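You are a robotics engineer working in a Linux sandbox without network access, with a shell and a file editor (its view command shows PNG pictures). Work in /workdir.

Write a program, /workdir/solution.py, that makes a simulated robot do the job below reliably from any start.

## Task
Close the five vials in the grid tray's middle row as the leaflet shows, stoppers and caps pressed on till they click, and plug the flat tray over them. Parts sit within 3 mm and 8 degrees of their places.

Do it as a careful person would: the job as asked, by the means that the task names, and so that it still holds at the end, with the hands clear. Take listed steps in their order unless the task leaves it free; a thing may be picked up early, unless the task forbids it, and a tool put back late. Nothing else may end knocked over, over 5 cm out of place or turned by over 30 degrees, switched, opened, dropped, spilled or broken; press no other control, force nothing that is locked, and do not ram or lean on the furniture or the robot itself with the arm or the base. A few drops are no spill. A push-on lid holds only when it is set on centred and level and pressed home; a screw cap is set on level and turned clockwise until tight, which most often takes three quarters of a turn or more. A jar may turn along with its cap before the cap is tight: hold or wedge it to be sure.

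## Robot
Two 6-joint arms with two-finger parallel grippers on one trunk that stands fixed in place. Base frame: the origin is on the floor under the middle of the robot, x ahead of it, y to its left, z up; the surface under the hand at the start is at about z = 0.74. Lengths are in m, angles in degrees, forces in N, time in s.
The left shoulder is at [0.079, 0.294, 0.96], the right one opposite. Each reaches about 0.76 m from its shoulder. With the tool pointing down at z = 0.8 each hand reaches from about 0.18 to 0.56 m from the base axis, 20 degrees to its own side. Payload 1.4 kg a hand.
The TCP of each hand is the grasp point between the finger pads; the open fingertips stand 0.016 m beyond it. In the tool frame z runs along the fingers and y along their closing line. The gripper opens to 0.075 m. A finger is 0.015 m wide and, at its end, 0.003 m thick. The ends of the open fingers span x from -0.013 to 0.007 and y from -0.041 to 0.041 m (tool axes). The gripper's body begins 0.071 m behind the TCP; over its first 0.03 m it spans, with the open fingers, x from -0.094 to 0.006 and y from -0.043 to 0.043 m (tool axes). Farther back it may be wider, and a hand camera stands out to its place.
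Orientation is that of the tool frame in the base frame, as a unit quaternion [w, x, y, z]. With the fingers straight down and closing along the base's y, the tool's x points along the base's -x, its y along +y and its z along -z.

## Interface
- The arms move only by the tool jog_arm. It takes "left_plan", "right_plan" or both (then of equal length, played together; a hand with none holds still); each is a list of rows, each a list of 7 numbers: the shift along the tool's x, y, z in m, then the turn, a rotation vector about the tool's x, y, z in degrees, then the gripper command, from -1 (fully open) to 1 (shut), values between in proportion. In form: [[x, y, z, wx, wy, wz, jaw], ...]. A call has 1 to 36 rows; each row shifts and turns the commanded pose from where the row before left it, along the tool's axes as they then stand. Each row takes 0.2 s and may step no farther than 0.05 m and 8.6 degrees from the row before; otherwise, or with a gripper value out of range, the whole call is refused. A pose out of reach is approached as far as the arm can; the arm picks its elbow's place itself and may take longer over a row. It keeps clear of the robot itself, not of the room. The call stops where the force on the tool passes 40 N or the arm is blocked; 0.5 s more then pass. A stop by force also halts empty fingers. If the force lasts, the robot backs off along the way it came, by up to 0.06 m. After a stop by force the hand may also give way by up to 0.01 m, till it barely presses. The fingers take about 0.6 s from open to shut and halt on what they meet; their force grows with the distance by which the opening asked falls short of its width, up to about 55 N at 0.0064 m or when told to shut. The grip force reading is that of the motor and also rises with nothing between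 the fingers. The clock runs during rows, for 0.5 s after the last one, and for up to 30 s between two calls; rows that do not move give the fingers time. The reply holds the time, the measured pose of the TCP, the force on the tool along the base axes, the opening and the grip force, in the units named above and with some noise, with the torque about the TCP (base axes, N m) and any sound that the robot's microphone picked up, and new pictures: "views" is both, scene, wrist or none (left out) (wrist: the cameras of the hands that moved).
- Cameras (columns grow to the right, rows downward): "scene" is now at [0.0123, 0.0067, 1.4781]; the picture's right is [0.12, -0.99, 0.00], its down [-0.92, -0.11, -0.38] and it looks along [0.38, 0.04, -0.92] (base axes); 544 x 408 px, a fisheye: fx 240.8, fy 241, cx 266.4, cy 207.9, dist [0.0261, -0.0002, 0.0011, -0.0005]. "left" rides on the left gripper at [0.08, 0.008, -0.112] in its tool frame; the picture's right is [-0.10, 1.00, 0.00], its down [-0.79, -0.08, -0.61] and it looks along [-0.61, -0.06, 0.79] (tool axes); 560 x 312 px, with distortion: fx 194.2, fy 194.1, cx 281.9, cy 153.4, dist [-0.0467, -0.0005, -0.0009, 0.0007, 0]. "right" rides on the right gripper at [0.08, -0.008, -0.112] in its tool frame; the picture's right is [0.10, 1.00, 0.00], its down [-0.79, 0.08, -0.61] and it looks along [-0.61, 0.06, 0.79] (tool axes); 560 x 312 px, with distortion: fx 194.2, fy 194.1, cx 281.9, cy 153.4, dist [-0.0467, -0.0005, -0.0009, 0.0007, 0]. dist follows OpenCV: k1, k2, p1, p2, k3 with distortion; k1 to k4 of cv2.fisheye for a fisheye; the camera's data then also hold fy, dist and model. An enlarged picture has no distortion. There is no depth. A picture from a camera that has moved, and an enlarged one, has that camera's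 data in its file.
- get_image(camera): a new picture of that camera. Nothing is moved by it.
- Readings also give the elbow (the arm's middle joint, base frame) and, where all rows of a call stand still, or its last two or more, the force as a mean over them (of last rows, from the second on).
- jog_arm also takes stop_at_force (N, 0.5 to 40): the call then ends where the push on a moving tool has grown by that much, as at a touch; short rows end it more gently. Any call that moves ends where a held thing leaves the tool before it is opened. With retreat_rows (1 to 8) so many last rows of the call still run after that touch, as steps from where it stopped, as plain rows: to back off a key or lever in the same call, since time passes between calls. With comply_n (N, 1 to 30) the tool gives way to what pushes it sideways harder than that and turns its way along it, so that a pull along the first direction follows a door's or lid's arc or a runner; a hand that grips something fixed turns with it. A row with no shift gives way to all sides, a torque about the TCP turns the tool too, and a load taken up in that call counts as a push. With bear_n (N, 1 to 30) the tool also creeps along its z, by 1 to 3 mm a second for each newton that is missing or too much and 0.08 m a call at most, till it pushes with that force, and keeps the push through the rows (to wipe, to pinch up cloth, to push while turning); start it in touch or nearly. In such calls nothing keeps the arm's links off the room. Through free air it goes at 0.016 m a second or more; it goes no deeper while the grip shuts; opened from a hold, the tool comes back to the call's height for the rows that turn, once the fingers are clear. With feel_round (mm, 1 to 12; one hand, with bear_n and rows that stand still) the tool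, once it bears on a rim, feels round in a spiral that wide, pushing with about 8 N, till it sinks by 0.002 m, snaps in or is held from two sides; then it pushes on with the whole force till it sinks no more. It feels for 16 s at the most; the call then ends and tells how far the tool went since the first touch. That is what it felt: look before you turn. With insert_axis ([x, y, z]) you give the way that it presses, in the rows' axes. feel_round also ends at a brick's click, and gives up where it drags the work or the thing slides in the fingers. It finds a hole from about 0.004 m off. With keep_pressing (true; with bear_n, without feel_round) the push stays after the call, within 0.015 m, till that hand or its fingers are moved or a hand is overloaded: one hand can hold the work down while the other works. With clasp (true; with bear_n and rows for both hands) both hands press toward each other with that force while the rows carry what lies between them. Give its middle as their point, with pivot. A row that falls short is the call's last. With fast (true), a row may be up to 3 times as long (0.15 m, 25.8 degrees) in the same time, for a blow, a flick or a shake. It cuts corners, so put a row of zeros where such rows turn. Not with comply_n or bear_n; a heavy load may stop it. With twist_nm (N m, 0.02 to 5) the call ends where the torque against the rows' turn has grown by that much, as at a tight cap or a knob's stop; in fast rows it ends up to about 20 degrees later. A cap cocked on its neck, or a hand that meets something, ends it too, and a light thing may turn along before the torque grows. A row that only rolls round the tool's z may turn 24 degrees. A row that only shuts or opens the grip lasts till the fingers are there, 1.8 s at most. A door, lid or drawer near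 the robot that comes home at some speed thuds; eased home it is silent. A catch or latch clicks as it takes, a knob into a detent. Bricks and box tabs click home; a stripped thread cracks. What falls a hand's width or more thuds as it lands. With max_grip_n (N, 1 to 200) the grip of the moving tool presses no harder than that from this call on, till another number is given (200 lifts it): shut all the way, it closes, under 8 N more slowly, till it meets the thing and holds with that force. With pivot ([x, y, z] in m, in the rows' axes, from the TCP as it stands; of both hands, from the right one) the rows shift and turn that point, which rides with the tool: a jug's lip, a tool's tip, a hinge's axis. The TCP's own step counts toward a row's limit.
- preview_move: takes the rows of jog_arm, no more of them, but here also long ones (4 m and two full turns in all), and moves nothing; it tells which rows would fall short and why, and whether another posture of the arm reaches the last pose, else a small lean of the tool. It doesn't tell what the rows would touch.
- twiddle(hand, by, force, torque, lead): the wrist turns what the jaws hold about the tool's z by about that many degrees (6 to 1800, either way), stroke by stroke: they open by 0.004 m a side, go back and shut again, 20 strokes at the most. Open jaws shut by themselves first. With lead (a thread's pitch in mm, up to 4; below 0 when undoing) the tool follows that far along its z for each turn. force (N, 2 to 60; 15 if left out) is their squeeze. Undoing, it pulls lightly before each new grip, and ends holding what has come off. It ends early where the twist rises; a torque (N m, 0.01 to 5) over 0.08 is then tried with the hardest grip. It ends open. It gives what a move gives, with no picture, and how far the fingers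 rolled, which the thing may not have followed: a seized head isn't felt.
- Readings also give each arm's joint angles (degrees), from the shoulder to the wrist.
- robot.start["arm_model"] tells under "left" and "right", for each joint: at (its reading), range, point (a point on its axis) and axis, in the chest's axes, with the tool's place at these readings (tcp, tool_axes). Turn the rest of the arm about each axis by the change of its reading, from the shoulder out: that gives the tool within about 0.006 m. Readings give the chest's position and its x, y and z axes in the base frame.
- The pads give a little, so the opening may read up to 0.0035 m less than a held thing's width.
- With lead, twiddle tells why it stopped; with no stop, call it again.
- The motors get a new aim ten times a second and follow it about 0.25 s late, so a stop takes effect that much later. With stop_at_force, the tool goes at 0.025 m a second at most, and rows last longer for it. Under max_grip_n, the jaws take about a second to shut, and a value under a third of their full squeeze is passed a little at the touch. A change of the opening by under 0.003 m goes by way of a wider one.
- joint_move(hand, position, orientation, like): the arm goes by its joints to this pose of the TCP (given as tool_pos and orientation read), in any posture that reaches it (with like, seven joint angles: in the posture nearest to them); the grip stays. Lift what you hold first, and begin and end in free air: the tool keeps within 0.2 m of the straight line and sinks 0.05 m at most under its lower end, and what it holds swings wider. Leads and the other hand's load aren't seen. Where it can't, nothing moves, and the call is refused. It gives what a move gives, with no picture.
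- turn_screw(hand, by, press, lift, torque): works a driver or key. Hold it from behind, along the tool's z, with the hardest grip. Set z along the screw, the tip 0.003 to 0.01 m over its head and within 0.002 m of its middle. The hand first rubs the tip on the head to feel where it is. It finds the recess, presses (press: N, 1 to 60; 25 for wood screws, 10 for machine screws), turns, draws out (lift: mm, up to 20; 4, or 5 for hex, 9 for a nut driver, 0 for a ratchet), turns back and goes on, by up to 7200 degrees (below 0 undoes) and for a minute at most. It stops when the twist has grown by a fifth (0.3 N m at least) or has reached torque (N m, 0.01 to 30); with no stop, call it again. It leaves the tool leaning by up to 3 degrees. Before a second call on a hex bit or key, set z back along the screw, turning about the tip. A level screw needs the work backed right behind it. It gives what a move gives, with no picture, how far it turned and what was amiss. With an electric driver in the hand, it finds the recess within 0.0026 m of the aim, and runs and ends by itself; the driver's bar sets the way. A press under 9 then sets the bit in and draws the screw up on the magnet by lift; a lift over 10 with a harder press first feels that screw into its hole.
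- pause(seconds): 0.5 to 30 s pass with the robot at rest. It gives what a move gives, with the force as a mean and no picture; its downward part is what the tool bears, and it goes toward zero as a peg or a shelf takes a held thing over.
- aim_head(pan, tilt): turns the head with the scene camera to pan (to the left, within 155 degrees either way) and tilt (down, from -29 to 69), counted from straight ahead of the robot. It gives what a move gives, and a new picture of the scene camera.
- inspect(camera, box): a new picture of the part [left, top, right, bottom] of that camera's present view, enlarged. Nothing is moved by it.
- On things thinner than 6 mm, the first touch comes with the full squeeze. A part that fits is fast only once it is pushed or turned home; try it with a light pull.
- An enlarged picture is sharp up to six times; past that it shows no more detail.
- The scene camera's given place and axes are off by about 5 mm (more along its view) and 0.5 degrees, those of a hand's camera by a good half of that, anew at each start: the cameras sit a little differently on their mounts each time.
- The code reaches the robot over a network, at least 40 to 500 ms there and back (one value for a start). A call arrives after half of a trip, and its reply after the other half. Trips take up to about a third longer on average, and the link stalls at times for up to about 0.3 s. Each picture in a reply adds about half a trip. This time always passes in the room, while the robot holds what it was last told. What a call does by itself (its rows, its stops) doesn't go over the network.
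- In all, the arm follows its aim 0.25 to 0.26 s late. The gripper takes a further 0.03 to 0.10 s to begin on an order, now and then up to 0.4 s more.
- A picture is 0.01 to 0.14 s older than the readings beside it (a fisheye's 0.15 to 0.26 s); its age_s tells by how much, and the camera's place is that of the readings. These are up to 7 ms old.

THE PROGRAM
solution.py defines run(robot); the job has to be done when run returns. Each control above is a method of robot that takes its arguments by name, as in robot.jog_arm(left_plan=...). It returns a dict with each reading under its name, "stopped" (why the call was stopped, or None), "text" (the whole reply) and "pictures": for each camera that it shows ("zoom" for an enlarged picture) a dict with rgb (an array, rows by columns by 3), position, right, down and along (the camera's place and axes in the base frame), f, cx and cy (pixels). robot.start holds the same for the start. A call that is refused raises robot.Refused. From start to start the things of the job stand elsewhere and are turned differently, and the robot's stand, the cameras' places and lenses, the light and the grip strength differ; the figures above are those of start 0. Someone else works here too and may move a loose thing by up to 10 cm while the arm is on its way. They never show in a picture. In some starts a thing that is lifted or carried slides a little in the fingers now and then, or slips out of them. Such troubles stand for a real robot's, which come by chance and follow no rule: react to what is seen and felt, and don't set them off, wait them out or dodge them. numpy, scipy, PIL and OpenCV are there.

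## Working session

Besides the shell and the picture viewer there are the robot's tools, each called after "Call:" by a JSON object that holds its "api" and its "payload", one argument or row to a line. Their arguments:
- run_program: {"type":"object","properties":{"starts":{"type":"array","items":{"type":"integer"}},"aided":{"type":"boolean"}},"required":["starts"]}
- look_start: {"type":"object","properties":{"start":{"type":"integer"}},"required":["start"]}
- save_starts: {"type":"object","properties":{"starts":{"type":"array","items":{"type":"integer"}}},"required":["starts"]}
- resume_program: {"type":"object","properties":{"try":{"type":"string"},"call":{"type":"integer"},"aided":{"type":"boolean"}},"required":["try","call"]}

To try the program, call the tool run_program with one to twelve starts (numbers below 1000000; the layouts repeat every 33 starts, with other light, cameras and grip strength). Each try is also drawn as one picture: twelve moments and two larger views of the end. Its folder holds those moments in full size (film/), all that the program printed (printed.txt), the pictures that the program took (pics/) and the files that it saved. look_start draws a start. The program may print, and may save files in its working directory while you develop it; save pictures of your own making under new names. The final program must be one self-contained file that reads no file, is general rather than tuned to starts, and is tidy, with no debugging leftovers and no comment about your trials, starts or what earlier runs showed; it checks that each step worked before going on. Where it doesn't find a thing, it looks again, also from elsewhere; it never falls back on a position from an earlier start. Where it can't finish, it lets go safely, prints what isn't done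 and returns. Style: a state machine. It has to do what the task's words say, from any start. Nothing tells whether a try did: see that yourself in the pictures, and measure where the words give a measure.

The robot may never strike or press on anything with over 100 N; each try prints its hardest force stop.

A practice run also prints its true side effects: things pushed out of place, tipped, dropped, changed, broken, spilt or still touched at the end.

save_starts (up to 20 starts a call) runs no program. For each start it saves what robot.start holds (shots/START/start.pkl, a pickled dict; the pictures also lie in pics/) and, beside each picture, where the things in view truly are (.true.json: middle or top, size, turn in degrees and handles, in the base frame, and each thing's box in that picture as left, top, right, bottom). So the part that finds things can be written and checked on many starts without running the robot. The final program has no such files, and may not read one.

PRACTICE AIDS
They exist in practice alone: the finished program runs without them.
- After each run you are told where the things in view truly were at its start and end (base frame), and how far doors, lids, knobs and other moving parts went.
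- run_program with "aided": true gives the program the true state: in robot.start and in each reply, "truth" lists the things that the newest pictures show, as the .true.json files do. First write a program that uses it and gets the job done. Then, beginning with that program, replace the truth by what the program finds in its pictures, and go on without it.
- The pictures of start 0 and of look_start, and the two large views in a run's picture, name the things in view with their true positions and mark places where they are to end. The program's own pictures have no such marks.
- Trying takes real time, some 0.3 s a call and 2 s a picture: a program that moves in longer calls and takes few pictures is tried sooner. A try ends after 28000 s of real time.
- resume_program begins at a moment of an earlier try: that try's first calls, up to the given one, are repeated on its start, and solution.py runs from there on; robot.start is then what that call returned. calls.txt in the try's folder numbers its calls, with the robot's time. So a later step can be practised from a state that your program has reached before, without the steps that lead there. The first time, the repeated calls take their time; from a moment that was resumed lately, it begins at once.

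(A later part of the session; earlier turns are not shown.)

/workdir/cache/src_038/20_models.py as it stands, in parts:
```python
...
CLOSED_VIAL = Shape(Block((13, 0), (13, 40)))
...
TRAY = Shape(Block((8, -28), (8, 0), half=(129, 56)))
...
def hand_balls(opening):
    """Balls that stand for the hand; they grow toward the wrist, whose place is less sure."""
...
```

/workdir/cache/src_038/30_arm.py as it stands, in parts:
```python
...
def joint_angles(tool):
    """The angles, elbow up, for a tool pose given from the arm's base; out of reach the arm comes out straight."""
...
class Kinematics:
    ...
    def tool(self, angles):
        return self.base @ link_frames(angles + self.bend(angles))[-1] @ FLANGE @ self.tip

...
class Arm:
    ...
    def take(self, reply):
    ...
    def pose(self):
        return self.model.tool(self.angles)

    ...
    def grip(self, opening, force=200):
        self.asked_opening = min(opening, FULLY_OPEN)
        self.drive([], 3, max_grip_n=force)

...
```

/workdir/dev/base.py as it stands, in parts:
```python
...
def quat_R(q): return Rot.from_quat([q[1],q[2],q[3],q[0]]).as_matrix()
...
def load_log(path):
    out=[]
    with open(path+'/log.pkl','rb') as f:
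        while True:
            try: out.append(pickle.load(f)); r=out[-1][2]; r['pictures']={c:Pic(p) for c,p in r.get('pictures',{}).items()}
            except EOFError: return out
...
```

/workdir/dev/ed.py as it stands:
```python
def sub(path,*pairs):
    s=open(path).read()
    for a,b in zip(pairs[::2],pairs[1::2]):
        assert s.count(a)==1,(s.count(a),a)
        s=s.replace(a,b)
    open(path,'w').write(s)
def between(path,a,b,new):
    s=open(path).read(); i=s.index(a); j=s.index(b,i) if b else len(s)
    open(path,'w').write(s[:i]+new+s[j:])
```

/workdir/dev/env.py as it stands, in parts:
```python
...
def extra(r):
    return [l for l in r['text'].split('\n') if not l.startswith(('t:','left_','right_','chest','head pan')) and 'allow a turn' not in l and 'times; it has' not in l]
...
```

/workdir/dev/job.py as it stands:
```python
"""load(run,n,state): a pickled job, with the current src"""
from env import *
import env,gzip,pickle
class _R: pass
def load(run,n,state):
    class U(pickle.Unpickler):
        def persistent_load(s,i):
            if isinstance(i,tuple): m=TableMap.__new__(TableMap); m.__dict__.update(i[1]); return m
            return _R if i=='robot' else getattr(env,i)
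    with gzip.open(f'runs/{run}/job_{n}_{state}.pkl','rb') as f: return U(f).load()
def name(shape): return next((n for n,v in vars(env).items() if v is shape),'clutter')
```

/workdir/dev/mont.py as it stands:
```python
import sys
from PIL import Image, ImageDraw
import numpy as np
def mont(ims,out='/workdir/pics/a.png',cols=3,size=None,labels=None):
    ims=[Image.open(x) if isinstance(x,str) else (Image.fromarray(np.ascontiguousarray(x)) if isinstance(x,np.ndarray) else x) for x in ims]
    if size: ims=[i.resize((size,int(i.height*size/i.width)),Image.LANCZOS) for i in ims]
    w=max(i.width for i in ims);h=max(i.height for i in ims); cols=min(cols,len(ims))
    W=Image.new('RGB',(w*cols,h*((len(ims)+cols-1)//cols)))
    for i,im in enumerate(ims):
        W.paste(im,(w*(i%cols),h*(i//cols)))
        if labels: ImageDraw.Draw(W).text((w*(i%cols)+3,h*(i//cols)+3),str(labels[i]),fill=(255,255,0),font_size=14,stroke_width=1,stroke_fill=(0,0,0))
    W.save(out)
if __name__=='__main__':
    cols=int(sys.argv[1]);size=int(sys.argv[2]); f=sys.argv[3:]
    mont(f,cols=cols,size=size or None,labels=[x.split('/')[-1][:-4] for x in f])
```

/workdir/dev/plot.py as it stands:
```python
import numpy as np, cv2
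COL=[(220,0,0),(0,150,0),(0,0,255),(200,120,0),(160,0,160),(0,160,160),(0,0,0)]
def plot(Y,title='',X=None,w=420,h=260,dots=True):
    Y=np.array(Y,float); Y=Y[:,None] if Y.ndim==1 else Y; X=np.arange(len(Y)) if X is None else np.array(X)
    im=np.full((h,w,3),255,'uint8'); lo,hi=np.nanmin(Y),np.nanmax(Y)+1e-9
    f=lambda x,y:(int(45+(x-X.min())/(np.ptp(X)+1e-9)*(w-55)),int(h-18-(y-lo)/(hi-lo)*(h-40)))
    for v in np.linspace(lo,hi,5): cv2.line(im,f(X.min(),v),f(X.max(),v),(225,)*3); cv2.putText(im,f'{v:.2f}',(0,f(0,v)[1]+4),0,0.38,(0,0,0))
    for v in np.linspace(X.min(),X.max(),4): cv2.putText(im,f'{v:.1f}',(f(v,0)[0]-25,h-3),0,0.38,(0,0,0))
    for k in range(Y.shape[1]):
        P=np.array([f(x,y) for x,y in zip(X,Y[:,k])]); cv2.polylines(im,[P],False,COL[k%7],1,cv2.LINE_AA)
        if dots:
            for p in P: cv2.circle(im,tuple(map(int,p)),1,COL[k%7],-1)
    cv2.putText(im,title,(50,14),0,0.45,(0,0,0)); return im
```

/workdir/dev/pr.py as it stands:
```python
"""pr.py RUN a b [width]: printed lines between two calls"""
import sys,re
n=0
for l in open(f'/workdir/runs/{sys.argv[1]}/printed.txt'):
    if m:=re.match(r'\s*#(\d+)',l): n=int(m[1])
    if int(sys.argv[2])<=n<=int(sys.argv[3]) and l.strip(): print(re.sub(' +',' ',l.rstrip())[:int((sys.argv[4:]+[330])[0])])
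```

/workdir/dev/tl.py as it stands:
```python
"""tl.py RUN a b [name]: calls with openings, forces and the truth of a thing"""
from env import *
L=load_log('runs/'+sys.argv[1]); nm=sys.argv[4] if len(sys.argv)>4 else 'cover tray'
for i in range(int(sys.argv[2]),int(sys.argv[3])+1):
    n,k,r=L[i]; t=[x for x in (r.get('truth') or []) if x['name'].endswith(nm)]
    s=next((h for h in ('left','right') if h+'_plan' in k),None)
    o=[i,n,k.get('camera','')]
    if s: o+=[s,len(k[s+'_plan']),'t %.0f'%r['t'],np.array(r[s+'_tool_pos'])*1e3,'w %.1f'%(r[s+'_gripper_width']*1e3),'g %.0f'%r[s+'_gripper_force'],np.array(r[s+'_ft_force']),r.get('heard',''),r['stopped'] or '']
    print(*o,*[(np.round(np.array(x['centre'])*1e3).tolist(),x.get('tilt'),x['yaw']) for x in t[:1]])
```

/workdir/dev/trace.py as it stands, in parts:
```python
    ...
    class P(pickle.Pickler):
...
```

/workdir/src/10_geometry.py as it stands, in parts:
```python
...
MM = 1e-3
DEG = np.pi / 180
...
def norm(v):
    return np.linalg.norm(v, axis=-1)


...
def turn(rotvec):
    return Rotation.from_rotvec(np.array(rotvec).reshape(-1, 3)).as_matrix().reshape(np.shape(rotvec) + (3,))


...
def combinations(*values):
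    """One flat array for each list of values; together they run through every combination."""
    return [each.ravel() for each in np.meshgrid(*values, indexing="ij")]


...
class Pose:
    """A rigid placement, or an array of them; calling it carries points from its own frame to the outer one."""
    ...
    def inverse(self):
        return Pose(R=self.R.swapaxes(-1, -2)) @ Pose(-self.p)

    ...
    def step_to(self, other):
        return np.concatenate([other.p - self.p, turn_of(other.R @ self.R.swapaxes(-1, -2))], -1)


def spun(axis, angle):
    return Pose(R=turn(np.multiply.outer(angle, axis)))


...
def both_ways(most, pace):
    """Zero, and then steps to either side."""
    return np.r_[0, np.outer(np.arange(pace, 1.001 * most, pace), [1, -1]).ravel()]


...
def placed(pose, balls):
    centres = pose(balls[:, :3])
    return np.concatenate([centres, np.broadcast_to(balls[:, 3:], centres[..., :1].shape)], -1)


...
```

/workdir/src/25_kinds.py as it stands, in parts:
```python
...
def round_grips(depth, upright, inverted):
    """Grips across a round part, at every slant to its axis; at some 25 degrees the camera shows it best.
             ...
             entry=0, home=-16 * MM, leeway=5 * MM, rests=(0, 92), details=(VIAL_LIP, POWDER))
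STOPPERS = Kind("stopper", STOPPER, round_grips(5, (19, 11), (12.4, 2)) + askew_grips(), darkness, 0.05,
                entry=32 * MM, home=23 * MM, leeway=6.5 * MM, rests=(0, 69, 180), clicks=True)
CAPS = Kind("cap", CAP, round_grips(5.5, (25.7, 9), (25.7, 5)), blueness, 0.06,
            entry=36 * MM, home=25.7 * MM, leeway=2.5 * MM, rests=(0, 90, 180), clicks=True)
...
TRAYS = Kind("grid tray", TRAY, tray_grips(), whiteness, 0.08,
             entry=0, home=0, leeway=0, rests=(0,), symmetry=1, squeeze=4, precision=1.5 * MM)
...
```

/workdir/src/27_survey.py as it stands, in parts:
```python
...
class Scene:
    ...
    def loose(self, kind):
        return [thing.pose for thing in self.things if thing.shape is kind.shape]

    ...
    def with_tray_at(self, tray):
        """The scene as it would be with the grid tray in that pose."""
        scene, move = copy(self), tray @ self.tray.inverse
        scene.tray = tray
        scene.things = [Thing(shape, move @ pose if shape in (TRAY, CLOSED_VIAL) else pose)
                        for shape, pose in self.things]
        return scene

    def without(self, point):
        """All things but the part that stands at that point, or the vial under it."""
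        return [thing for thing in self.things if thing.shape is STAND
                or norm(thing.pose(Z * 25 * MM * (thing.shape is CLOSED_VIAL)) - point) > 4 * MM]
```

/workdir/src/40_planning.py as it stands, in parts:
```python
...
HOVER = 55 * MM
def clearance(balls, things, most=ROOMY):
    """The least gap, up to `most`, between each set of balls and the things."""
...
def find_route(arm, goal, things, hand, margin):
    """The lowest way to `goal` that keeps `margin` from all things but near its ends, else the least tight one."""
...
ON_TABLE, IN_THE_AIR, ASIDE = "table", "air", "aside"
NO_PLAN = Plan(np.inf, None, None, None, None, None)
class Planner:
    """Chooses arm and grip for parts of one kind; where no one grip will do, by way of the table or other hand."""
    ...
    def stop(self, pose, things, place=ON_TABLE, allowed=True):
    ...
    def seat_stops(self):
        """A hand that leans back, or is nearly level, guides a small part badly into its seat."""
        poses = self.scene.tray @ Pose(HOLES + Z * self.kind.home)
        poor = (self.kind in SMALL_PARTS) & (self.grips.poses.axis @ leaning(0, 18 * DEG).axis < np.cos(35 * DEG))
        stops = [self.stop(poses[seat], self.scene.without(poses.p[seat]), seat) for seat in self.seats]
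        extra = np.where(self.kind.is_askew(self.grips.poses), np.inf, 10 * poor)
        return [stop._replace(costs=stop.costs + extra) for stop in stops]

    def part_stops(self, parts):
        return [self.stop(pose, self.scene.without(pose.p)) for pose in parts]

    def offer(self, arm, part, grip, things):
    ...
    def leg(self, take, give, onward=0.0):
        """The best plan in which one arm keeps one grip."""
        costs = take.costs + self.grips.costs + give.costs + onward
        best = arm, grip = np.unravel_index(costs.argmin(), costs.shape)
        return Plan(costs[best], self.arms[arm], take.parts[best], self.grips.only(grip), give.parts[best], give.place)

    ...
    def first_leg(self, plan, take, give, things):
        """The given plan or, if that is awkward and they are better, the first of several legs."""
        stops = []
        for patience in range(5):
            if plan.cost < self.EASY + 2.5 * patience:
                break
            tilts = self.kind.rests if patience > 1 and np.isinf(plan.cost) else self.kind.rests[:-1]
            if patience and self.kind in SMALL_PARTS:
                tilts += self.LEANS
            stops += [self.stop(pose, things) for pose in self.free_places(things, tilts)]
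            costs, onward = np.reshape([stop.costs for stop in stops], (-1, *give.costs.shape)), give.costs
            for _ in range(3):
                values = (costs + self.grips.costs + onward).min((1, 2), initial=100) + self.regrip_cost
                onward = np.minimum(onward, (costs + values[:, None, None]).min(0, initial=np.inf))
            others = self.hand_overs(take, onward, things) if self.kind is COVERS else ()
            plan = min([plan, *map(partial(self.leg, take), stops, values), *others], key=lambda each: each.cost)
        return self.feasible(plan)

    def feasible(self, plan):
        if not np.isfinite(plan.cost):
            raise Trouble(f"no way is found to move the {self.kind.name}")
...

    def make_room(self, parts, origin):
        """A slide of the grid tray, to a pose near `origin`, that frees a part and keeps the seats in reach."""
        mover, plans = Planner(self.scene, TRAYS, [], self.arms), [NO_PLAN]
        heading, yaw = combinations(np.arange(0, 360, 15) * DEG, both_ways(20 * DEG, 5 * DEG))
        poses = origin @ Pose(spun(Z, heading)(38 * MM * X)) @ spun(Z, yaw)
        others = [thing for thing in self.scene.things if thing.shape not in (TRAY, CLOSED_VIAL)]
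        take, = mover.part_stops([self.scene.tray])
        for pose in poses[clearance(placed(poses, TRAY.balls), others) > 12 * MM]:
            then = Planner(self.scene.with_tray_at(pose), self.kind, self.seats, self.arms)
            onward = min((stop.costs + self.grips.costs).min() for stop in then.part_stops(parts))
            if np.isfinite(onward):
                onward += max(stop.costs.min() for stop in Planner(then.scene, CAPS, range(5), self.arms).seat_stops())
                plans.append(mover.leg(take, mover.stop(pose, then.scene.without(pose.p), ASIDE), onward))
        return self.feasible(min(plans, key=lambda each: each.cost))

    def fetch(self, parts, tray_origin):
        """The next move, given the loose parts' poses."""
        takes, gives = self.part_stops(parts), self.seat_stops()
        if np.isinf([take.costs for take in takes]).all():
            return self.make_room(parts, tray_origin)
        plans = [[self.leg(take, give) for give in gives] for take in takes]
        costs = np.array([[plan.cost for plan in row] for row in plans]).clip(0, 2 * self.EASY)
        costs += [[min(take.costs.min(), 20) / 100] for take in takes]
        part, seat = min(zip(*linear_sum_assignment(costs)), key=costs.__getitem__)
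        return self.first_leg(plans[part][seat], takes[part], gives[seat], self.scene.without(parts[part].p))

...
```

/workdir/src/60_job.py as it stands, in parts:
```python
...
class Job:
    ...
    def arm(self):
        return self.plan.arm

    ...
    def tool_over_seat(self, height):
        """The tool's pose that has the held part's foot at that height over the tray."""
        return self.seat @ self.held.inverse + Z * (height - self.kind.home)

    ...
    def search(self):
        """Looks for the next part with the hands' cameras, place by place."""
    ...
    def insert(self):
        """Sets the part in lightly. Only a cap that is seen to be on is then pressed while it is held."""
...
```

```bash
cd /workdir/dev && export OMP_NUM_THREADS=1 OPENBLAS_NUM_THREADS=1 && cp -r ../src ../cache/src_040; python3 stats.py 040 | tail -9; python3 pr.py 040_start122 870 906 200; python3 tl.py 040_start122 876 905 'grid tray' | cut -c1-170
```

```text
  elbow -90--40: 0/1 -39--30: 7/40 -29--20: 1/11
cap 21-30: 1/7 31-40: 2/35 41-45: 1/6 46-50: 0/2
  |roll| 0-15: 1/5 16-30: 2/15 31-50: 0/13 51-70: 1/17
  |yaw| 0-8: 1/5 9-16: 0/1 17-24: 2/22 25-32: 0/3 33-180: 1/19
  elbow -39--30: 2/32 -29--20: 2/17 -19-0: 0/1
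040_start151 479 stopper l 4 45 [-23.  60. -30.  16. -20.  18.] 8
040_start151 794 stopper l 4 45 [-23.  60. -30.  17. -20.  18.] 7
040_start184 427 stopper l 4 45 [-23.  60. -29.  16. -20.  18.] 6
040_start85 552 stopper r 2 40 [ 25.  60. -31.  24. -15.  17.] 8
 #870 seated [ 0.6 0.2 -0.4] [ 0.2 0.3 -0. ] tilt 0.3 1.0 151
#870 t=1372 SURVEY cap [3 2 3 3 3]
 seen [0, 0, 1, 1] tray [544. 20. 768.] 95.7
#879 t=1384 CHOOSE cap [3 2 3 3 3]
#879 t=1384 SEARCH cap [3 2 3 3 3]
 #882 any [ 0.2 0.9 -2.5] [ 0.3 -0.1 -0. ] tilt 0.4 1.0 149
 plan right seat 1 cost 12.5 part [654.8 -52.2 740.1] tilt 0 slant 48 [-7.4 0. 19.1] [ 19. 78. -51. 21. 15. -14.] [ 22. 54. -17. 20. 30. -33.]
#882 t=1406 PICK cap [3 2 3 3 3]
 #884 resting [ 6.9 4.8 -1.8] [-0.1 0.2 0. ] tilt 0.3 0.75 114
#902 t=1450 CARRY cap [3 2 3 3 3]
 #904 held [ 0.1 1.2 -0.8] [-3.6 1.3 -0. ] tilt 4.4 0.69 75
 #905 tray [10. 0.7 2. ] [-0.3 0. 2.1] tilt 0.3 0.21 24
carry: the grid tray is not where it was seen
#905 t=1454 RECOVER cap [3 2 3 3 3]
876 inspect scene ([551.0, 22.0, 754.0], 0, -84.0)
877 inspect scene ([551.0, 22.0, 754.0], 0, -84.0)
878 inspect scene ([551.0, 22.0, 754.0], 0, -84.0)
879 inspect scene ([551.0, 22.0, 754.0], 0, -84.0)
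880 jog_arm  right 35 t 1406 [ 629.3 -134.6  885.4] w 75.0 g 0 [5.6 2.4 0.4]   ([551.0, 22.0, 754.0], 0, -84.0)
881 get_image right ([551.0, 22.0, 754.0], 0, -84.0)
882 inspect right ([551.0, 22.0, 754.0], 0, -84.0)
883 jog_arm  right 18 t 1420 [663.2 -58.6 805.9] w 39.9 g 0 [-0.9  0.4  1. ]   ([551.0, 22.0, 754.0], 0, -84.0)
884 inspect right ([551.0, 22.0, 754.0], 0, -84.0)
885 jog_arm  right 8 t 1424 [663.6 -58.9 774.7] w 39.9 g 0 [0.7 1.  2. ]   ([551.0, 22.0, 754.0], 0, -84.0)
886 jog_arm  right 3 t 1425 [669.3 -54.  771. ] w 39.9 g 0 [2.  1.  1.9]   ([551.0, 22.0, 754.0], 0, -84.0)
887 jog_arm  right 2 t 1426 [668.4 -53.1 763.1] w 39.9 g 0 [-7.7 -2.5  2.3]   ([551.0, 22.0, 754.0], 0, -84.0)
888 jog_arm  right 2 t 1428 [668.4 -52.7 764.1] w 39.9 g 0 [ 9.1  2.5 -2.4]   ([551.0, 22.0, 754.0], 0, -84.0)
889 jog_arm  right 2 t 1429 [671.6 -51.2 770.9] w 39.9 g 0 [-9.8 -3.5  1.7]   ([550.0, 22.0, 754.0], 0, -84.0)
890 jog_arm  right 3 t 1430 [670.2 -51.8 765. ] w 39.9 g 0 [ 0.3 -0.1  1.6]   ([550.0, 22.0, 754.0], 0, -84.0)
891 jog_arm  right 2 t 1432 [669.5 -52.  761.4] w 39.9 g 0 [-11.6  -3.6   3.6]   ([550.0, 22.0, 754.0], 0, -84.0)
892 jog_arm  right 4 t 1434 [664.7 -52.3 743.3] w 39.9 g 0 [ 8.4  2.1 -3.3]   ([550.0, 22.0, 754.0], 0, -84.0)
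893 jog_arm  right 2 t 1435 [672.8 -50.7 750.4] w 39.9 g 0 [ 8.8  3.3 -2.5]   ([550.0, 22.0, 754.0], 0, -84.0)
894 jog_arm  right 2 t 1436 [695.5 -41.8 782.6] w 39.4 g 0 [-3.5 -2.9 13.5]   ([550.0, 22.0, 754.0], 0, -84.0)
895 jog_arm  right 4 t 1438 [693.  -43.6 775.8] w 39.8 g 0 [ 3.3  1.2 -1.1]   ([550.0, 22.0, 754.0], 0, -84.0)
896 jog_arm  right 3 t 1440 [696.  -43.1 780. ] w 33.0 g 0 [ 4.4  1.8 -0.8]   ([550.0, 22.0, 754.0], 0, -84.0)
897 jog_arm  right 7 t 1442 [680.1 -46.8 758.5] w 33.0 g 0 [-11.3  -4.4   3.5]   ([550.0, 22.0, 754.0], 0, -84.0)
898 jog_arm  right 3 t 1443 [674.9 -48.4 751.9] w 33.0 g 0 [-6.7 -1.7  3.2]   ([550.0, 22.0, 754.0], 0, -84.0)
899 jog_arm  right 2 t 1445 [670.2 -51.2 746.5] w 33.0 g 0 [-12.7  -4.6   2.7]   ([550.0, 22.0, 754.0], 0, -84.0)
900 jog_arm  right 2 t 1446 [672.4 -51.1 746.8] w 32.7 g 0 [11.2  3.9  0.4]   ([550.0, 22.0, 754.0], 0, -84.0)
901 jog_arm  right 3 t 1448 [673.9 -50.2 748.4] w 24.2 g 30 [11.3  3.4 -0.1]   ([550.0, 22.0, 754.0], 0, -84.0)
902 jog_arm  right 4 t 1450 [668.5 -52.7 760.3] w 24.2 g 30 [10.5  2.4 -3.6]   ([550.0, 22.0, 754.0], 0, -84.0)
903 jog_arm  right 19 t 1454 [556.2 -31.8 823.3] w 24.2 g 30 [ 0.6  0.7 -2.8]   ([500.0, 26.0, 754.0], 0, -100.0)
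904 inspect right ([500.0, 26.0, 754.0], 0, -100.0)
905 get_image right ([500.0, 26.0, 754.0], 0, -100.0)
```

```bash
cd /workdir/dev && export OMP_NUM_THREADS=1 OPENBLAS_NUM_THREADS=1 && cat > t76.py <<'EOF'
from job import *
run='040_start122'
j=load(run,902,'carry'); a=j.arm; L=load_log('runs/'+run); tray=j.scene.tray
j0=load(run,882,'pick'); aim=j0.arm.aim; goal=j0.plan.part@j0.plan.grip.poses
def cam(t): return tray.inverse(t(np.array([88,0,-122])*MM))*1e3
print('goal cam',cam(goal),'gap',clearance(placed(goal[None],hand_balls(.04)),j.things)*1e3)
for i in range(883,904):
    n,k,r=L[i]
    if n!='jog_arm': continue
    for row in k['right_plan']: aim=aim@Pose(row[:3],turn(np.array(row[3:6])*DEG))
    b=j0.arm; b.take(r); print(i,'cam',cam(b.pose),'gap %.0f'%(clearance(placed(b.pose[None],hand_balls(.04)),j.things)[0]*1e3),'miss',goal.step_to(b.pose)[:3]*1e3,goal.step_to(b.pose)[3:]/DEG,'aim-read q',(joint_angles(aim+-b.base)-b.angles)/DEG,extra(r)[:1])
route=find_route(a,j.tool_over_seat(HOVER),j.things,np.r_[hand_balls(a.opening),j.load],.023)
for q,_ in route[:14]:
    t=a.model.tool(q); print(cam(t),'%.0f'%(clearance(placed(t[None],hand_balls(.024)),j.things)[0]*1e3),end=' ')
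EOF
python3 t76.py | cut -c1-600
```

```text
goal cam [-171.4   26.6    7.8] gap [1.1]
883 cam [-173.1   25.9   65.9] gap 24 miss [ 0.9 -1.7 57.2] [-0.6 -0.1  0. ] aim-read q [ 0.  -0.3  1.3 -1.3  0.4  0.5] []
885 cam [-173.4   25.6   34.2] gap 18 miss [ 1.3 -2.1 26. ] [-0.4 -0.2 -0. ] aim-read q [ 0.1 -0.2  1.  -0.9  0.3  0.6] []
886 cam [-169.6   19.5   29.3] gap 20 miss [ 6.8  2.8 22.3] [-0.2 -0.6  0.2] aim-read q [ 0.2  0.   0.6 -0.2  0.3  0.8] []
887 cam [-168.1   20.1   23.2] gap 13 miss [ 6.1  3.8 14.1] [-0.2  0.5 -0.1] aim-read q [ 0.2 -1.3  2.5 -1.3  0.3  0.6] []
888 cam [-167.5   20.1   24.7] gap 14 miss [ 6.1  4.2 15. ] [-0.2  0.8 -0.2] aim-read q [ 0.2 -2.1  3.8 -2.3  0.4  0.5] []
889 cam [-166.4   17.5   28.6] gap 19 miss [ 9.1  5.6 22.2] [ 0.2 -0.5 -0.2] aim-read q [ 0.2 -0.8  1.6 -0.3  0.5  0.4] []
890 cam [-167.2   18.5   23.7] gap 15 miss [ 7.8  5.  16.2] [ 0.1 -0.  -0. ] aim-read q [ 0.2 -0.9  2.3 -1.   0.3  0.4] []
891 cam [-167.3   19.3   19.6] gap 12 miss [ 7.   4.8 12.7] [ 0.2 -0.3 -0. ] aim-read q [ 0.2  0.4 -0.5  1.   0.3  0.4] []
892 cam [-166.9   22.9    6.2] gap -3 miss [ 2.6  4.7 -6.1] [-0.5  1.8  0. ] aim-read q [ 0.1 -1.5  2.4 -1.7  0.3  0.3] []
893 cam [-166.1   16.1    8.6] gap 5 miss [10.3  6.1  1.6] [ 0.2 -0.2 -0.1] aim-read q [ 0.2 -1.6  2.9 -0.6  0.3  0.1] []
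894 cam [-160.7   -5.    22.9] gap 12 miss [31.3 14.1 35.7] [ 3.6 -7.2 -0.1] aim-read q [ 0.3  1.1  0.7  7.2 -0.5 -0.6] []
895 cam [-162.1   -2.5   18.3] gap 8 miss [29.1 12.4 28.6] [ 3.3 -6.3 -0.1] aim-read q [ 0.1 -1.   1.3 -1.5  0.1  0.4] []
896 cam [-161.8   -5.2   20.3] gap 10 miss [31.9 12.8 33. ] [ 3.6 -7.2 -0.2] aim-read q [ 0.2 -0.6  0.9 -0.5  0.1  0.3] []
897 cam [-164.     9.8    6.2] gap 3 miss [16.7  9.5 11. ] [ 2.5 -4.2  0. ] aim-read q [ 0.2  0.  -0.2  0.9 -0.2  0.1] []
898 cam [-164.7   14.5    4.6] gap 4 miss [12.   8.2  3.8] [ 1.7 -2.1 -0. ] aim-read q [ 0.2 -0.5  1.3  0.3 -0.4 -0.2] []
899 cam [-166.    19.3    2.7] gap -0 miss [ 7.6  5.5 -1.9] [ 0.9 -0.9 -0.4] aim-read q [ 0.1  0.2 -0.5  1.4 -0.2 -0.5] []
900 cam [-166.7   16.8    3.1] gap 2 miss [ 9.8  5.6 -1.7] [ 0.7 -0.9 -0.1] aim-read q [ 0.2 -0.3  0.3  1.8 -0.4 -0.5] []
901 cam [-166.    15.2    4.3] gap 4 miss [11.2  6.5 -0.1] [ 0.7 -1.2 -0.1] aim-read q [ 0.1 -0.9  1.7  1.2 -0.3 -0.4] []
902 cam [-167.8   20.1   20. ] gap 11 miss [ 6.2  4.1 11.3] [ 0.1  0.5 -0.1] aim-read q [ 0.2 -1.6  2.2 -0.4 -0.3 -0.4] []
903 cam [-178.2   81.6   81.6] gap 10 miss [-105.3   27.2   74.5] [ 0.5  0.2 24.9] aim-read q [ 0.2 -0.5 -0.6 -0.2  0.5 -0.3] []
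[-168.1   21.3   26. ] 17 [-168.4   22.8   32. ] 19 [-168.8   24.5   38.1] 22 [-169.4   27.3   46.4] 25 [-170.1   30.7   55.2] 25 [-171.    34.7   64. ] 25 [-172.1   39.7   73.6] 26 [-173.5   45.9   83.8] 30 [-175.2   53.8   94.9] 38 [-177.5   63.9  107.1] 40 [-179.4   72.6  114.5] 42 [-179.    73.5  108.6] 35 [-178.5   74.2  104.2] 31 [-178.1   74.8  100.4] 28 
```

```bash
cd /workdir/dev && export OMP_NUM_THREADS=1 OPENBLAS_NUM_THREADS=1 && cat > t77.py <<'EOF'
from env import *
out=[]
for run in sorted(r for p in ('037','038','040') for r in glob.glob('runs/'+p+'_*')):
    L=load_log(run); last={}
    base={s:(lambda J:np.r_[J[0,:2],J[1,2]])(np.array(L[0][2]['arm_model'][s]['point'])+L[0][2]['chest position']) for s in ('left','right')}
    for i,(n,k,r) in enumerate(L):
        if n!='jog_arm': continue
        s='left' if 'left_plan' in k else 'right'; P=Pose(r[s+'_tool_pos'],quat_R(r[s+'_orientation']))
        if s in last and len(k[s+'_plan'])<=4:
            aim=last[s]
            for row in k[s+'_plan']: aim=aim@Pose(row[:3],turn(np.array(row[3:6])*DEG))
            q=joint_angles(last[s]+-base[s])/DEG
            out.append((run[5:],i,s,norm(aim.p-P.p)*1e3,norm(aim.step_to(P)[3:])/DEG,norm(aim.p-last[s].p)*1e3,q,r['t']-t0))
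        last[s]=P; t0=r['t']
E=np.array([o[3] for o in out]); Q=np.array([o[6][2] for o in out])
for a,b in ((-90,-55),(-55,-50),(-50,-45),(-45,-40),(-40,-30),(-30,0),(0,90)):
    m=(Q>=a)&(Q<b); print(a,b,m.sum(),np.percentile(E[m],[50,90,99,100]) if m.any() else '')
for o in sorted(out,key=lambda o:-o[3])[:8]: print(*o[:3],'%.0f mm %.1f deg; cmd %.1f'%o[3:6],o[6].round(),'%.1f'%o[7])
L=load_log('runs/040_start122'); print(L[894][1]); print(L[894][2]['text'][-620:])
EOF
python3 t77.py
```

```text
-90 -55 114 [ 2.1  7.2 39.6 52.8]
-55 -50 169 [ 2.   5.4 10.2 13.3]
-50 -45 155 [1.8 4.2 6.3 7.3]
-45 -40 293 [1.5 5.  7.2 7.7]
-40 -30 4358 [ 1.4  4.2  9.1 20.2]
-30 0 9868 [ 1.3  4.   9.3 37.8]
0 90 4431 [ 1.   2.6  4.9 13.7]
040_start122 895 right 53 mm 9.9 deg; cmd 45.5 [ 19.  82. -61.  20.  16. -13.] 1.7
040_start122 894 right 44 mm 8.1 deg; cmd 3.5 [ 19.  86. -66.  29.  15. -14.] 1.5
040_start85 727 right 38 mm 7.6 deg; cmd 43.1 [ 27.  54. -11.  -0. -20.  16.] 2.3
040_start151 666 left 37 mm 8.0 deg; cmd 43.6 [-22.  55. -12.  -7. -23.  16.] 2.5
040_start151 962 left 33 mm 7.0 deg; cmd 37.5 [-22.  56. -18.   2. -22.  18.] 2.3
040_start184 529 left 32 mm 6.7 deg; cmd 36.9 [-22.  56. -17.   1. -22.  18.] 1.6
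040_start151 860 left 29 mm 5.5 deg; cmd 32.6 [-22.  57. -21.   6. -21.  18.] 1.9
038_start78 1023 left 28 mm 7.0 deg; cmd 31.4 [-15.  53. -10.   6. -54.  53.] 5.5
{'right_plan': [[0.003368992132837877, 0.0007743053398896629, 0.0001027982668447706, -0.07075779772661239, 0.2760930487473115, -0.021686329687213887, -0.058666666666666645], [0, 0, 0, 0, 0, 0, -0.058666666666666645]]}
0.0
left_joint angles: [-65.8, 3.7, 0.0, 96.1, 74.7, 87.6, 1.5]
left_elbow: [0.0763, 0.3327, 1.2241]
right_tool_pos: [0.6955, -0.0418, 0.7826]
right_orientation: [0.41, -0.308, 0.846, 0.145]
right_ft_force: [-3.5, -2.9, 13.5]
right_wrist_torque: [0.1, 0.4, 0.02]
right_gripper_width: 0.0394
right_gripper_force: 0.1
right_joint angles: [19.1, 82.0, 0.0, 28.2, 20.0, 74.2, -13.5]
right_elbow: [0.3253, -0.2111, 0.9972]
right joints allow a turn about the tool's z of: [20.0, -100.0]
chest position: [-0.0002, 0.0, 0.9599]
chest axes: [[1.0, 0.0, 0.0002], [0.0, 1.0, 0.0], [-0.0002, 0.0, 1.0]]
head pan, tilt: [-0.1, 65.9]
```

```bash
cd /workdir/dev && export OMP_NUM_THREADS=1 OPENBLAS_NUM_THREADS=1; python3 pr.py 040_start151 455 520 330 | grep -v tray | cut -c1-400; python3 pr.py 040_start85 530 570 330 | grep -v tray; cat show.py | head -20
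```

```text
 #456 any [-1.1 -0.3 -2.6] [0.3 0.4 0. ] tilt 0.5 1.0 119
 #460 resting [-0. 1.7 -0.1] [0.2 0.1 0. ] tilt 0.7 1.0 121
#464 t=669 CARRY stopper [2 1 1 1 1]
 #466 held [ 1. -0.9 3.1] [-0.1 -0.3 -0. ] tilt 1.1 0.96 77
#467 t=674 ALIGN stopper [2 1 1 1 1]
 #469 held [ 0.2 -0.3 -0. ] [-0.1 -0.1 0. ] tilt 0.8 1.0 80
 #478 held [ 0.1 -0.1 -0. ] [-0. -0. 0.] tilt 0.5 0.97 78
#479 t=685 INSERT stopper [2 1 1 1 1]
 lower (0.2 -0.8 13.0|-0) (-1.1 -2.1 9.1|-2) (-0.8 -0.6 9.0|-1) (-0.6 -0.2 9.1|-0) (1.5 1.4 10.9|1) (1.1 1.1 8.5|3) (0.6 0.3 4.9|2) (0.9 0.6 4.7|2) (1.8 0.6 4.7|4) (3.4 -0.4 4.1|6) turn 1.5 w 17.5
 #490 held [-0.2 0.3 0. ] [-0.1 -0.1 -0. ] tilt 2.1 0.96 77
#492 t=697 ALIGN stopper [2 1 1 1 1]
 #494 held [ 0.1 -0.1 -0. ] [ 0.1 0.1 -0. ] tilt 0.6 1.0 80
 #497 held [ 0.1 -0.1 -0. ] [0.1 0.1 0. ] tilt 0.2 0.96 77
#498 t=700 INSERT stopper [2 1 1 1 1]
 lower (0.0 -0.1 16.4|0) (-0.0 -0.2 15.4|1) (-0.3 -1.2 11.0|2) (-1.4 0.2 8.8|2) (-1.0 -0.6 7.4|2) (0.7 0.0 6.2|2) (1.2 2.6 5.9|3) (3.4 1.4 6.1|7) turn 0.7 w 17.5
 #507 held [-0.2 0.3 0. ] [-0. -0. 0.] tilt 0.8 0.96 77
#509 t=710 ALIGN stopper [2 1 1 1 1]
 #511 held [ 0.2 -0.3 -0. ] [ 0.2 0.1 -0. ] tilt 0.4 1.0 80
 #519 held [-0. 0.1 -0. ] [-0.1 -0.1 -0. ] tilt 0.2 0.99 79
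#520 t=719 INSERT stopper [2 1 1 1 1]
 lower (0.8 0.3 17.0|2) (0.7 0.3 16.4|2) (1.1 0.3 15.0|4) (-0.0 1.3 12.1|2) (-0.2 1.0 10.7|4) (-0.0 0.5 8.3|4) (0.4 0.5 5.7|3) (2.1 0.9 5.8|3) (3.5 -0.2 5.6|5) (3.4 0.3 5.5|6) (3.3 0.5 5.2|7) P(2.5 -0.1 4.1|5) (1.8 0.3 3.7|8) turn 2.7 w 17.5
 #531 resting [ 0.6 -0.6 -0.1] [0. 0.2 0. ] tilt 0.6 1.0 119
#542 t=793 CARRY stopper [2 2 1 1 2]
 #544 held [-0.1 -0.1 1.8] [-0.3 -0.1 -0.4] tilt 1.4 1.0 80
#545 t=797 ALIGN stopper [2 2 1 1 2]
 #547 held [ 0. -0. 0.] [ 0. 0.2 -0. ] tilt 1.3 1.0 80
 #551 held [-0.1 -0. 0. ] [ 0. -0. -0.] tilt 0.6 1.0 80
#552 t=802 INSERT stopper [2 2 1 1 2]
 lower (-0.0 -0.5 13.5|1) (0.3 0.6 12.3|3) (0.0 -0.0 10.1|1) (0.2 -0.2 8.3|2) (0.2 0.4 6.1|2) (1.6 0.2 6.1|6) (2.3 0.0 5.9|8) turn 1.1 w 17.8
 #560 held [-0.2 -0. 0.1] [-0. 0.1 0. ] tilt 0.4 0.89 71
#562 t=811 ALIGN stopper [2 2 1 1 2]
 #564 held [ 0.2 0. -0. ] [ 0. 0.1 -0. ] tilt 0.7 1.0 80
"""show.py RUN filter(s): montage of logged matches. filters: kind=,who=,fn=,n=a-b ; cols=,size=,max="""
from env import *
from base import load_notes
run=sys.argv[1]; o=dict(a.split('=') for a in sys.argv[2:]); L=load_log('runs/'+run); ims=[];lab=[]
for w,d in load_notes('runs/'+run):
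    if w!='match' or any(d[k] not in o[k].split(',') for k in ('kind','who','fn') if k in o): continue
    if 'n' in o and not any(int(r.split('-')[0])<=d['n']<=int(r.split('-')[-1]) for r in o['n'].split(',')): continue
    v=View(list(L[d['n']][2]['pictures'].values())[0],Pose(*d['cam'])); im=v.rgb.astype('uint8')
    v.clear=np.unpackbits(d['clear'])[:v.clear.size].reshape(v.clear.shape); ok=v.shows(v.project(d['pts']))
    if 'raw' not in o: draw(v,d['pts'][ok],(255,0,0),im); draw(v,d['pts'][~ok],(255,255,0),im)
    ims.append(im); lab.append(f"{d['n']} {d['who']} {d['share']:.2f}")
m=int(o.get('max',16)); mont(ims[:m],cols=int(o.get('cols',4)),size=int(o.get('size',480)),labels=lab)
```

```bash
cd /workdir/dev && export OMP_NUM_THREADS=1 OPENBLAS_NUM_THREADS=1 && cat > t78.py <<'EOF'
"""first in-hand correction by kind and slant"""
import re,glob,numpy as np
np.set_printoptions(precision=1,suppress=True)
R=[]
for run in sorted(r for p in ('035','037','038','039','040') for r in glob.glob('../runs/'+p+'_*')):
    T=open(run+'/printed.txt').read()
    for blk in re.split(r'(?m)^(?=   plan )',T)[1:]:
        ins=re.findall(r'(?m)^#(\d+) t=\d+ INSERT (\w+)',blk); p=re.search(r'slant (\d+)',blk); h=re.search(r'held \[(.*?)\]',blk)
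        if ins and h and ins[0][1]!='cover': R.append((run[8:],ins[0][0],ins[0][1],int(p[1]),float(h[1].split()[2]),len(ins)))
for k in ('vial','stopper','cap'):
    for a,b in ((0,25),(26,30),(31,35),(36,40),(41,45),(46,60)):
        S=[r for r in R if r[2]==k and a<=r[3]<=b]
        if S: print(k,a,b,len(S),np.percentile([r[4] for r in S],[2,10,50,90,98]),[(r[4],r[5]) for r in S if r[5]>2])
print(np.histogram([r[4] for r in R if r[2]=='stopper'],np.arange(-1,4.6,.4))[0])
EOF
python3 t78.py; python3 show.py 040_start151 fn=sight_resting,sight_held n=460,466,490,507 cols=2 size=560
```

```text
vial 0 25 80 [-0.3 -0.1  0.3  0.8  1.5] []
vial 26 30 32 [-0.3  0.1  0.5  1.4  3.4] []
vial 31 35 40 [-0.1  0.1  0.5  1.4  2.1] []
vial 36 40 24 [-0.4 -0.1  0.5  1.3  2.6] []
vial 41 45 48 [-0.3 -0.2  0.4  1.5  2.1] []
vial 46 60 36 [-0.3  0.   0.4  1.5  2.6] []
stopper 0 25 60 [-0.6 -0.   0.7  1.7  2.7] []
stopper 26 30 22 [-0.5 -0.3  0.6  1.4  1.8] []
stopper 31 35 93 [-0.2  0.   0.7  1.7  2.9] []
stopper 36 40 33 [-0.1  0.   0.7  1.8  2.6] [(3.6, 8), (1.8, 8)]
stopper 41 45 39 [-0.   0.2  1.   2.1  3.2] [(3.1, 8), (2.2, 7), (1.4, 6)]
stopper 46 60 11 [-0.2  0.   1.2  2.4  2.6] [(2.4, 6), (1.0, 6), (1.5, 3)]
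cap 0 25 56 [-0.5 -0.3  0.2  1.2  1.6] []
cap 26 30 30 [-0.5 -0.2  0.2  1.9  3.2] []
cap 31 35 66 [-0.6 -0.4  0.2  1.3  2.1] [(0.5, 3)]
cap 36 40 37 [-0.3 -0.2  0.4  1.1  2.1] []
cap 41 45 27 [-0.3  0.   0.5  1.7  2.2] [(0.1, 3)]
cap 46 60 14 [-3.3 -3.  -0.1  1.3  2.1] [(2.4, 8), (0.0, 8)]
[ 1 14 39 52 46 62 21  8  6  4  1  3  0]
```

View /workdir/pics/a.png

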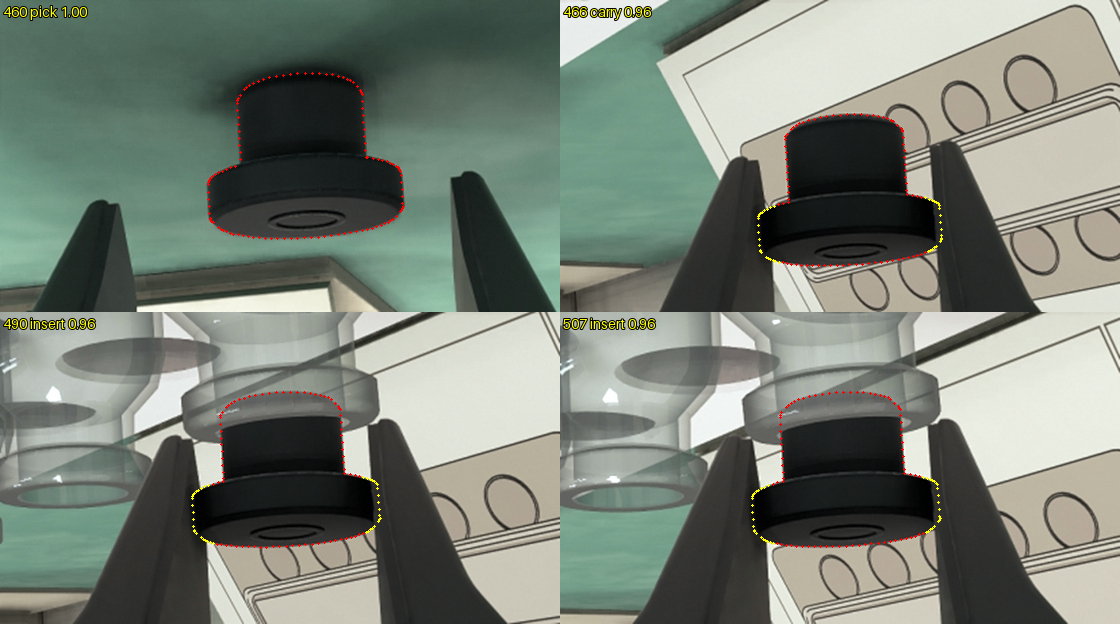

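```bash
cd /workdir && export OMP_NUM_THREADS=1 OPENBLAS_NUM_THREADS=1 && python3 - <<'EOF'
import sys; sys.path.insert(0,'dev')
from ed import sub,between
sub('src/25_kinds.py','round_grips(5, (19, 11)','round_grips(4, (19, 11)')
between('src/40_planning.py','    def make_room(','        plans = [[self.leg','''    def make_room(self, parts, origin, bound):
        """A slide of the grid tray to a pose near `origin`, if that and taking a part then cost less than `bound`."""
        mover, plans = Planner(self.scene, TRAYS, [], self.arms), [NO_PLAN._replace(cost=bound)]
        heading, yaw = combinations(np.arange(0, 360, 15) * DEG, both_ways(20 * DEG, 5 * DEG))
        poses = origin @ Pose(spun(Z, heading)(38 * MM * X)) @ spun(Z, yaw)
        others = [thing for thing in self.scene.things if thing.shape not in (TRAY, CLOSED_VIAL)]
        take = mover.part_stops([self.scene.tray])[0]
        for pose in poses[clearance(placed(poses, TRAY.balls), others) > 12 * MM]:
            scene = self.scene.with_tray_at(pose)
            onward, seats = self.least_cost(self.part_stops(parts, scene)), Planner(scene, CAPS, range(5), self.arms)
            if onward < bound and all(stop.costs.min() < self.EASY / 3 for stop in seats.seat_stops()):
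                plans.append(mover.leg(take, mover.stop(pose, scene.without(pose.p), ASIDE), onward))
        return min(plans, key=lambda each: each.cost)

    def fetch(self, parts, tray_origin):
        """The next move, given the loose parts' poses; it is one of the grid tray where that is much in the way."""
        takes, gives = self.part_stops(parts), self.seat_stops()
        bound, no_tray = self.least_cost(takes) - self.EASY, self.scene.with_tray_at(Pose())
        if bound > 0 and self.least_cost(self.part_stops(parts, no_tray)) < bound:
            slide = self.make_room(parts, tray_origin, bound)
            if slide.place is ASIDE:
                return slide
''')
sub('src/40_planning.py','''    def part_stops(self, parts):
        return [self.stop(pose, self.scene.without(pose.p)) for pose in parts]
''','''    def part_stops(self, parts, scene=None):
        return [self.stop(pose, (scene or self.scene).without(pose.p)) for pose in parts]

    def least_cost(self, stops):
        return min((stop.costs + self.grips.costs).min() for stop in stops)
''','''        return self.feasible(plan)

    def feasible(self, plan):
''','')
EOF
awk 'length>120' src/*.py; cd dev; cat > t79.py <<'EOF'
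"""which logged CHOOSE states now lead to a slide"""
from job import *
import re,time
for run in sorted(r[5:] for p in sys.argv[1:] for r in glob.glob('runs/'+p+'*')):
    T=open(f'runs/{run}/printed.txt').read()
    for n,kind,cost in re.findall(r'(?m)^#(\d+) t=\d+ CHOOSE (\w+).*\n(?:   plan.*?cost (\S+))?',T):
        if cost and float(cost)<7: continue
        j=load(run,n,'choose'); parts=j.scene.loose(j.kind)
        if j.held is not None or not parts: continue
        P=j.planner; least=P.least_cost(P.part_stops(parts))
        if least<7: continue
        t=time.time(); p=P.fetch(parts,getattr(j,'origin',None) or j.scene.tray); d=p.part.step_to(p.target)
        print(run,n,kind,'least %.1f'%least,'free %.1f'%P.least_cost(P.part_stops(parts,j.scene.with_tray_at(Pose()))),p.place,'%.1f'%p.cost,*((d[:2]*1e3,round(d[5]/DEG)) if p.place is ASIDE else ()),'%.0fs'%(time.time()-t),flush=True)
EOF
timeout 560 python3 t79.py 040_start122 040_start283 040_start349 040_start184 038 037
```

```text
037_start56 881 cap least 12.0 free 1.0 aside 3.4 [-3.7 37.8] -20 31sTraceback (most recent call last):
  File "/workdir/dev/t79.py", line 12, in <module>
    t=time.time(); p=P.fetch(parts,getattr(j,'origin',None) or j.scene.tray); d=p.part.step_to(p.target)
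                     ~~~~~~~^^^^^^^^^^^^^^^^^^^^^^^^^^^^^^^^^^^^^^^^^^^^^^^^
  File "/workdir/src/40_planning.py", line 245, in fetch
    return self.first_leg(plans[part][seat], takes[part], gives[seat], self.scene.without(parts[part].p))
           ~~~~~~~~~~~~~~^^^^^^^^^^^^^^^^^^^^^^^^^^^^^^^^^^^^^^^^^^^^^^^^^^^^^^^^^^^^^^^^^^^^^^^^^^^^^^^^
  File "/workdir/src/40_planning.py", line 216, in first_leg
    raise Trouble(f"no way is found to move the {self.kind.name}")
env.Trouble: no way is found to move the cap
```

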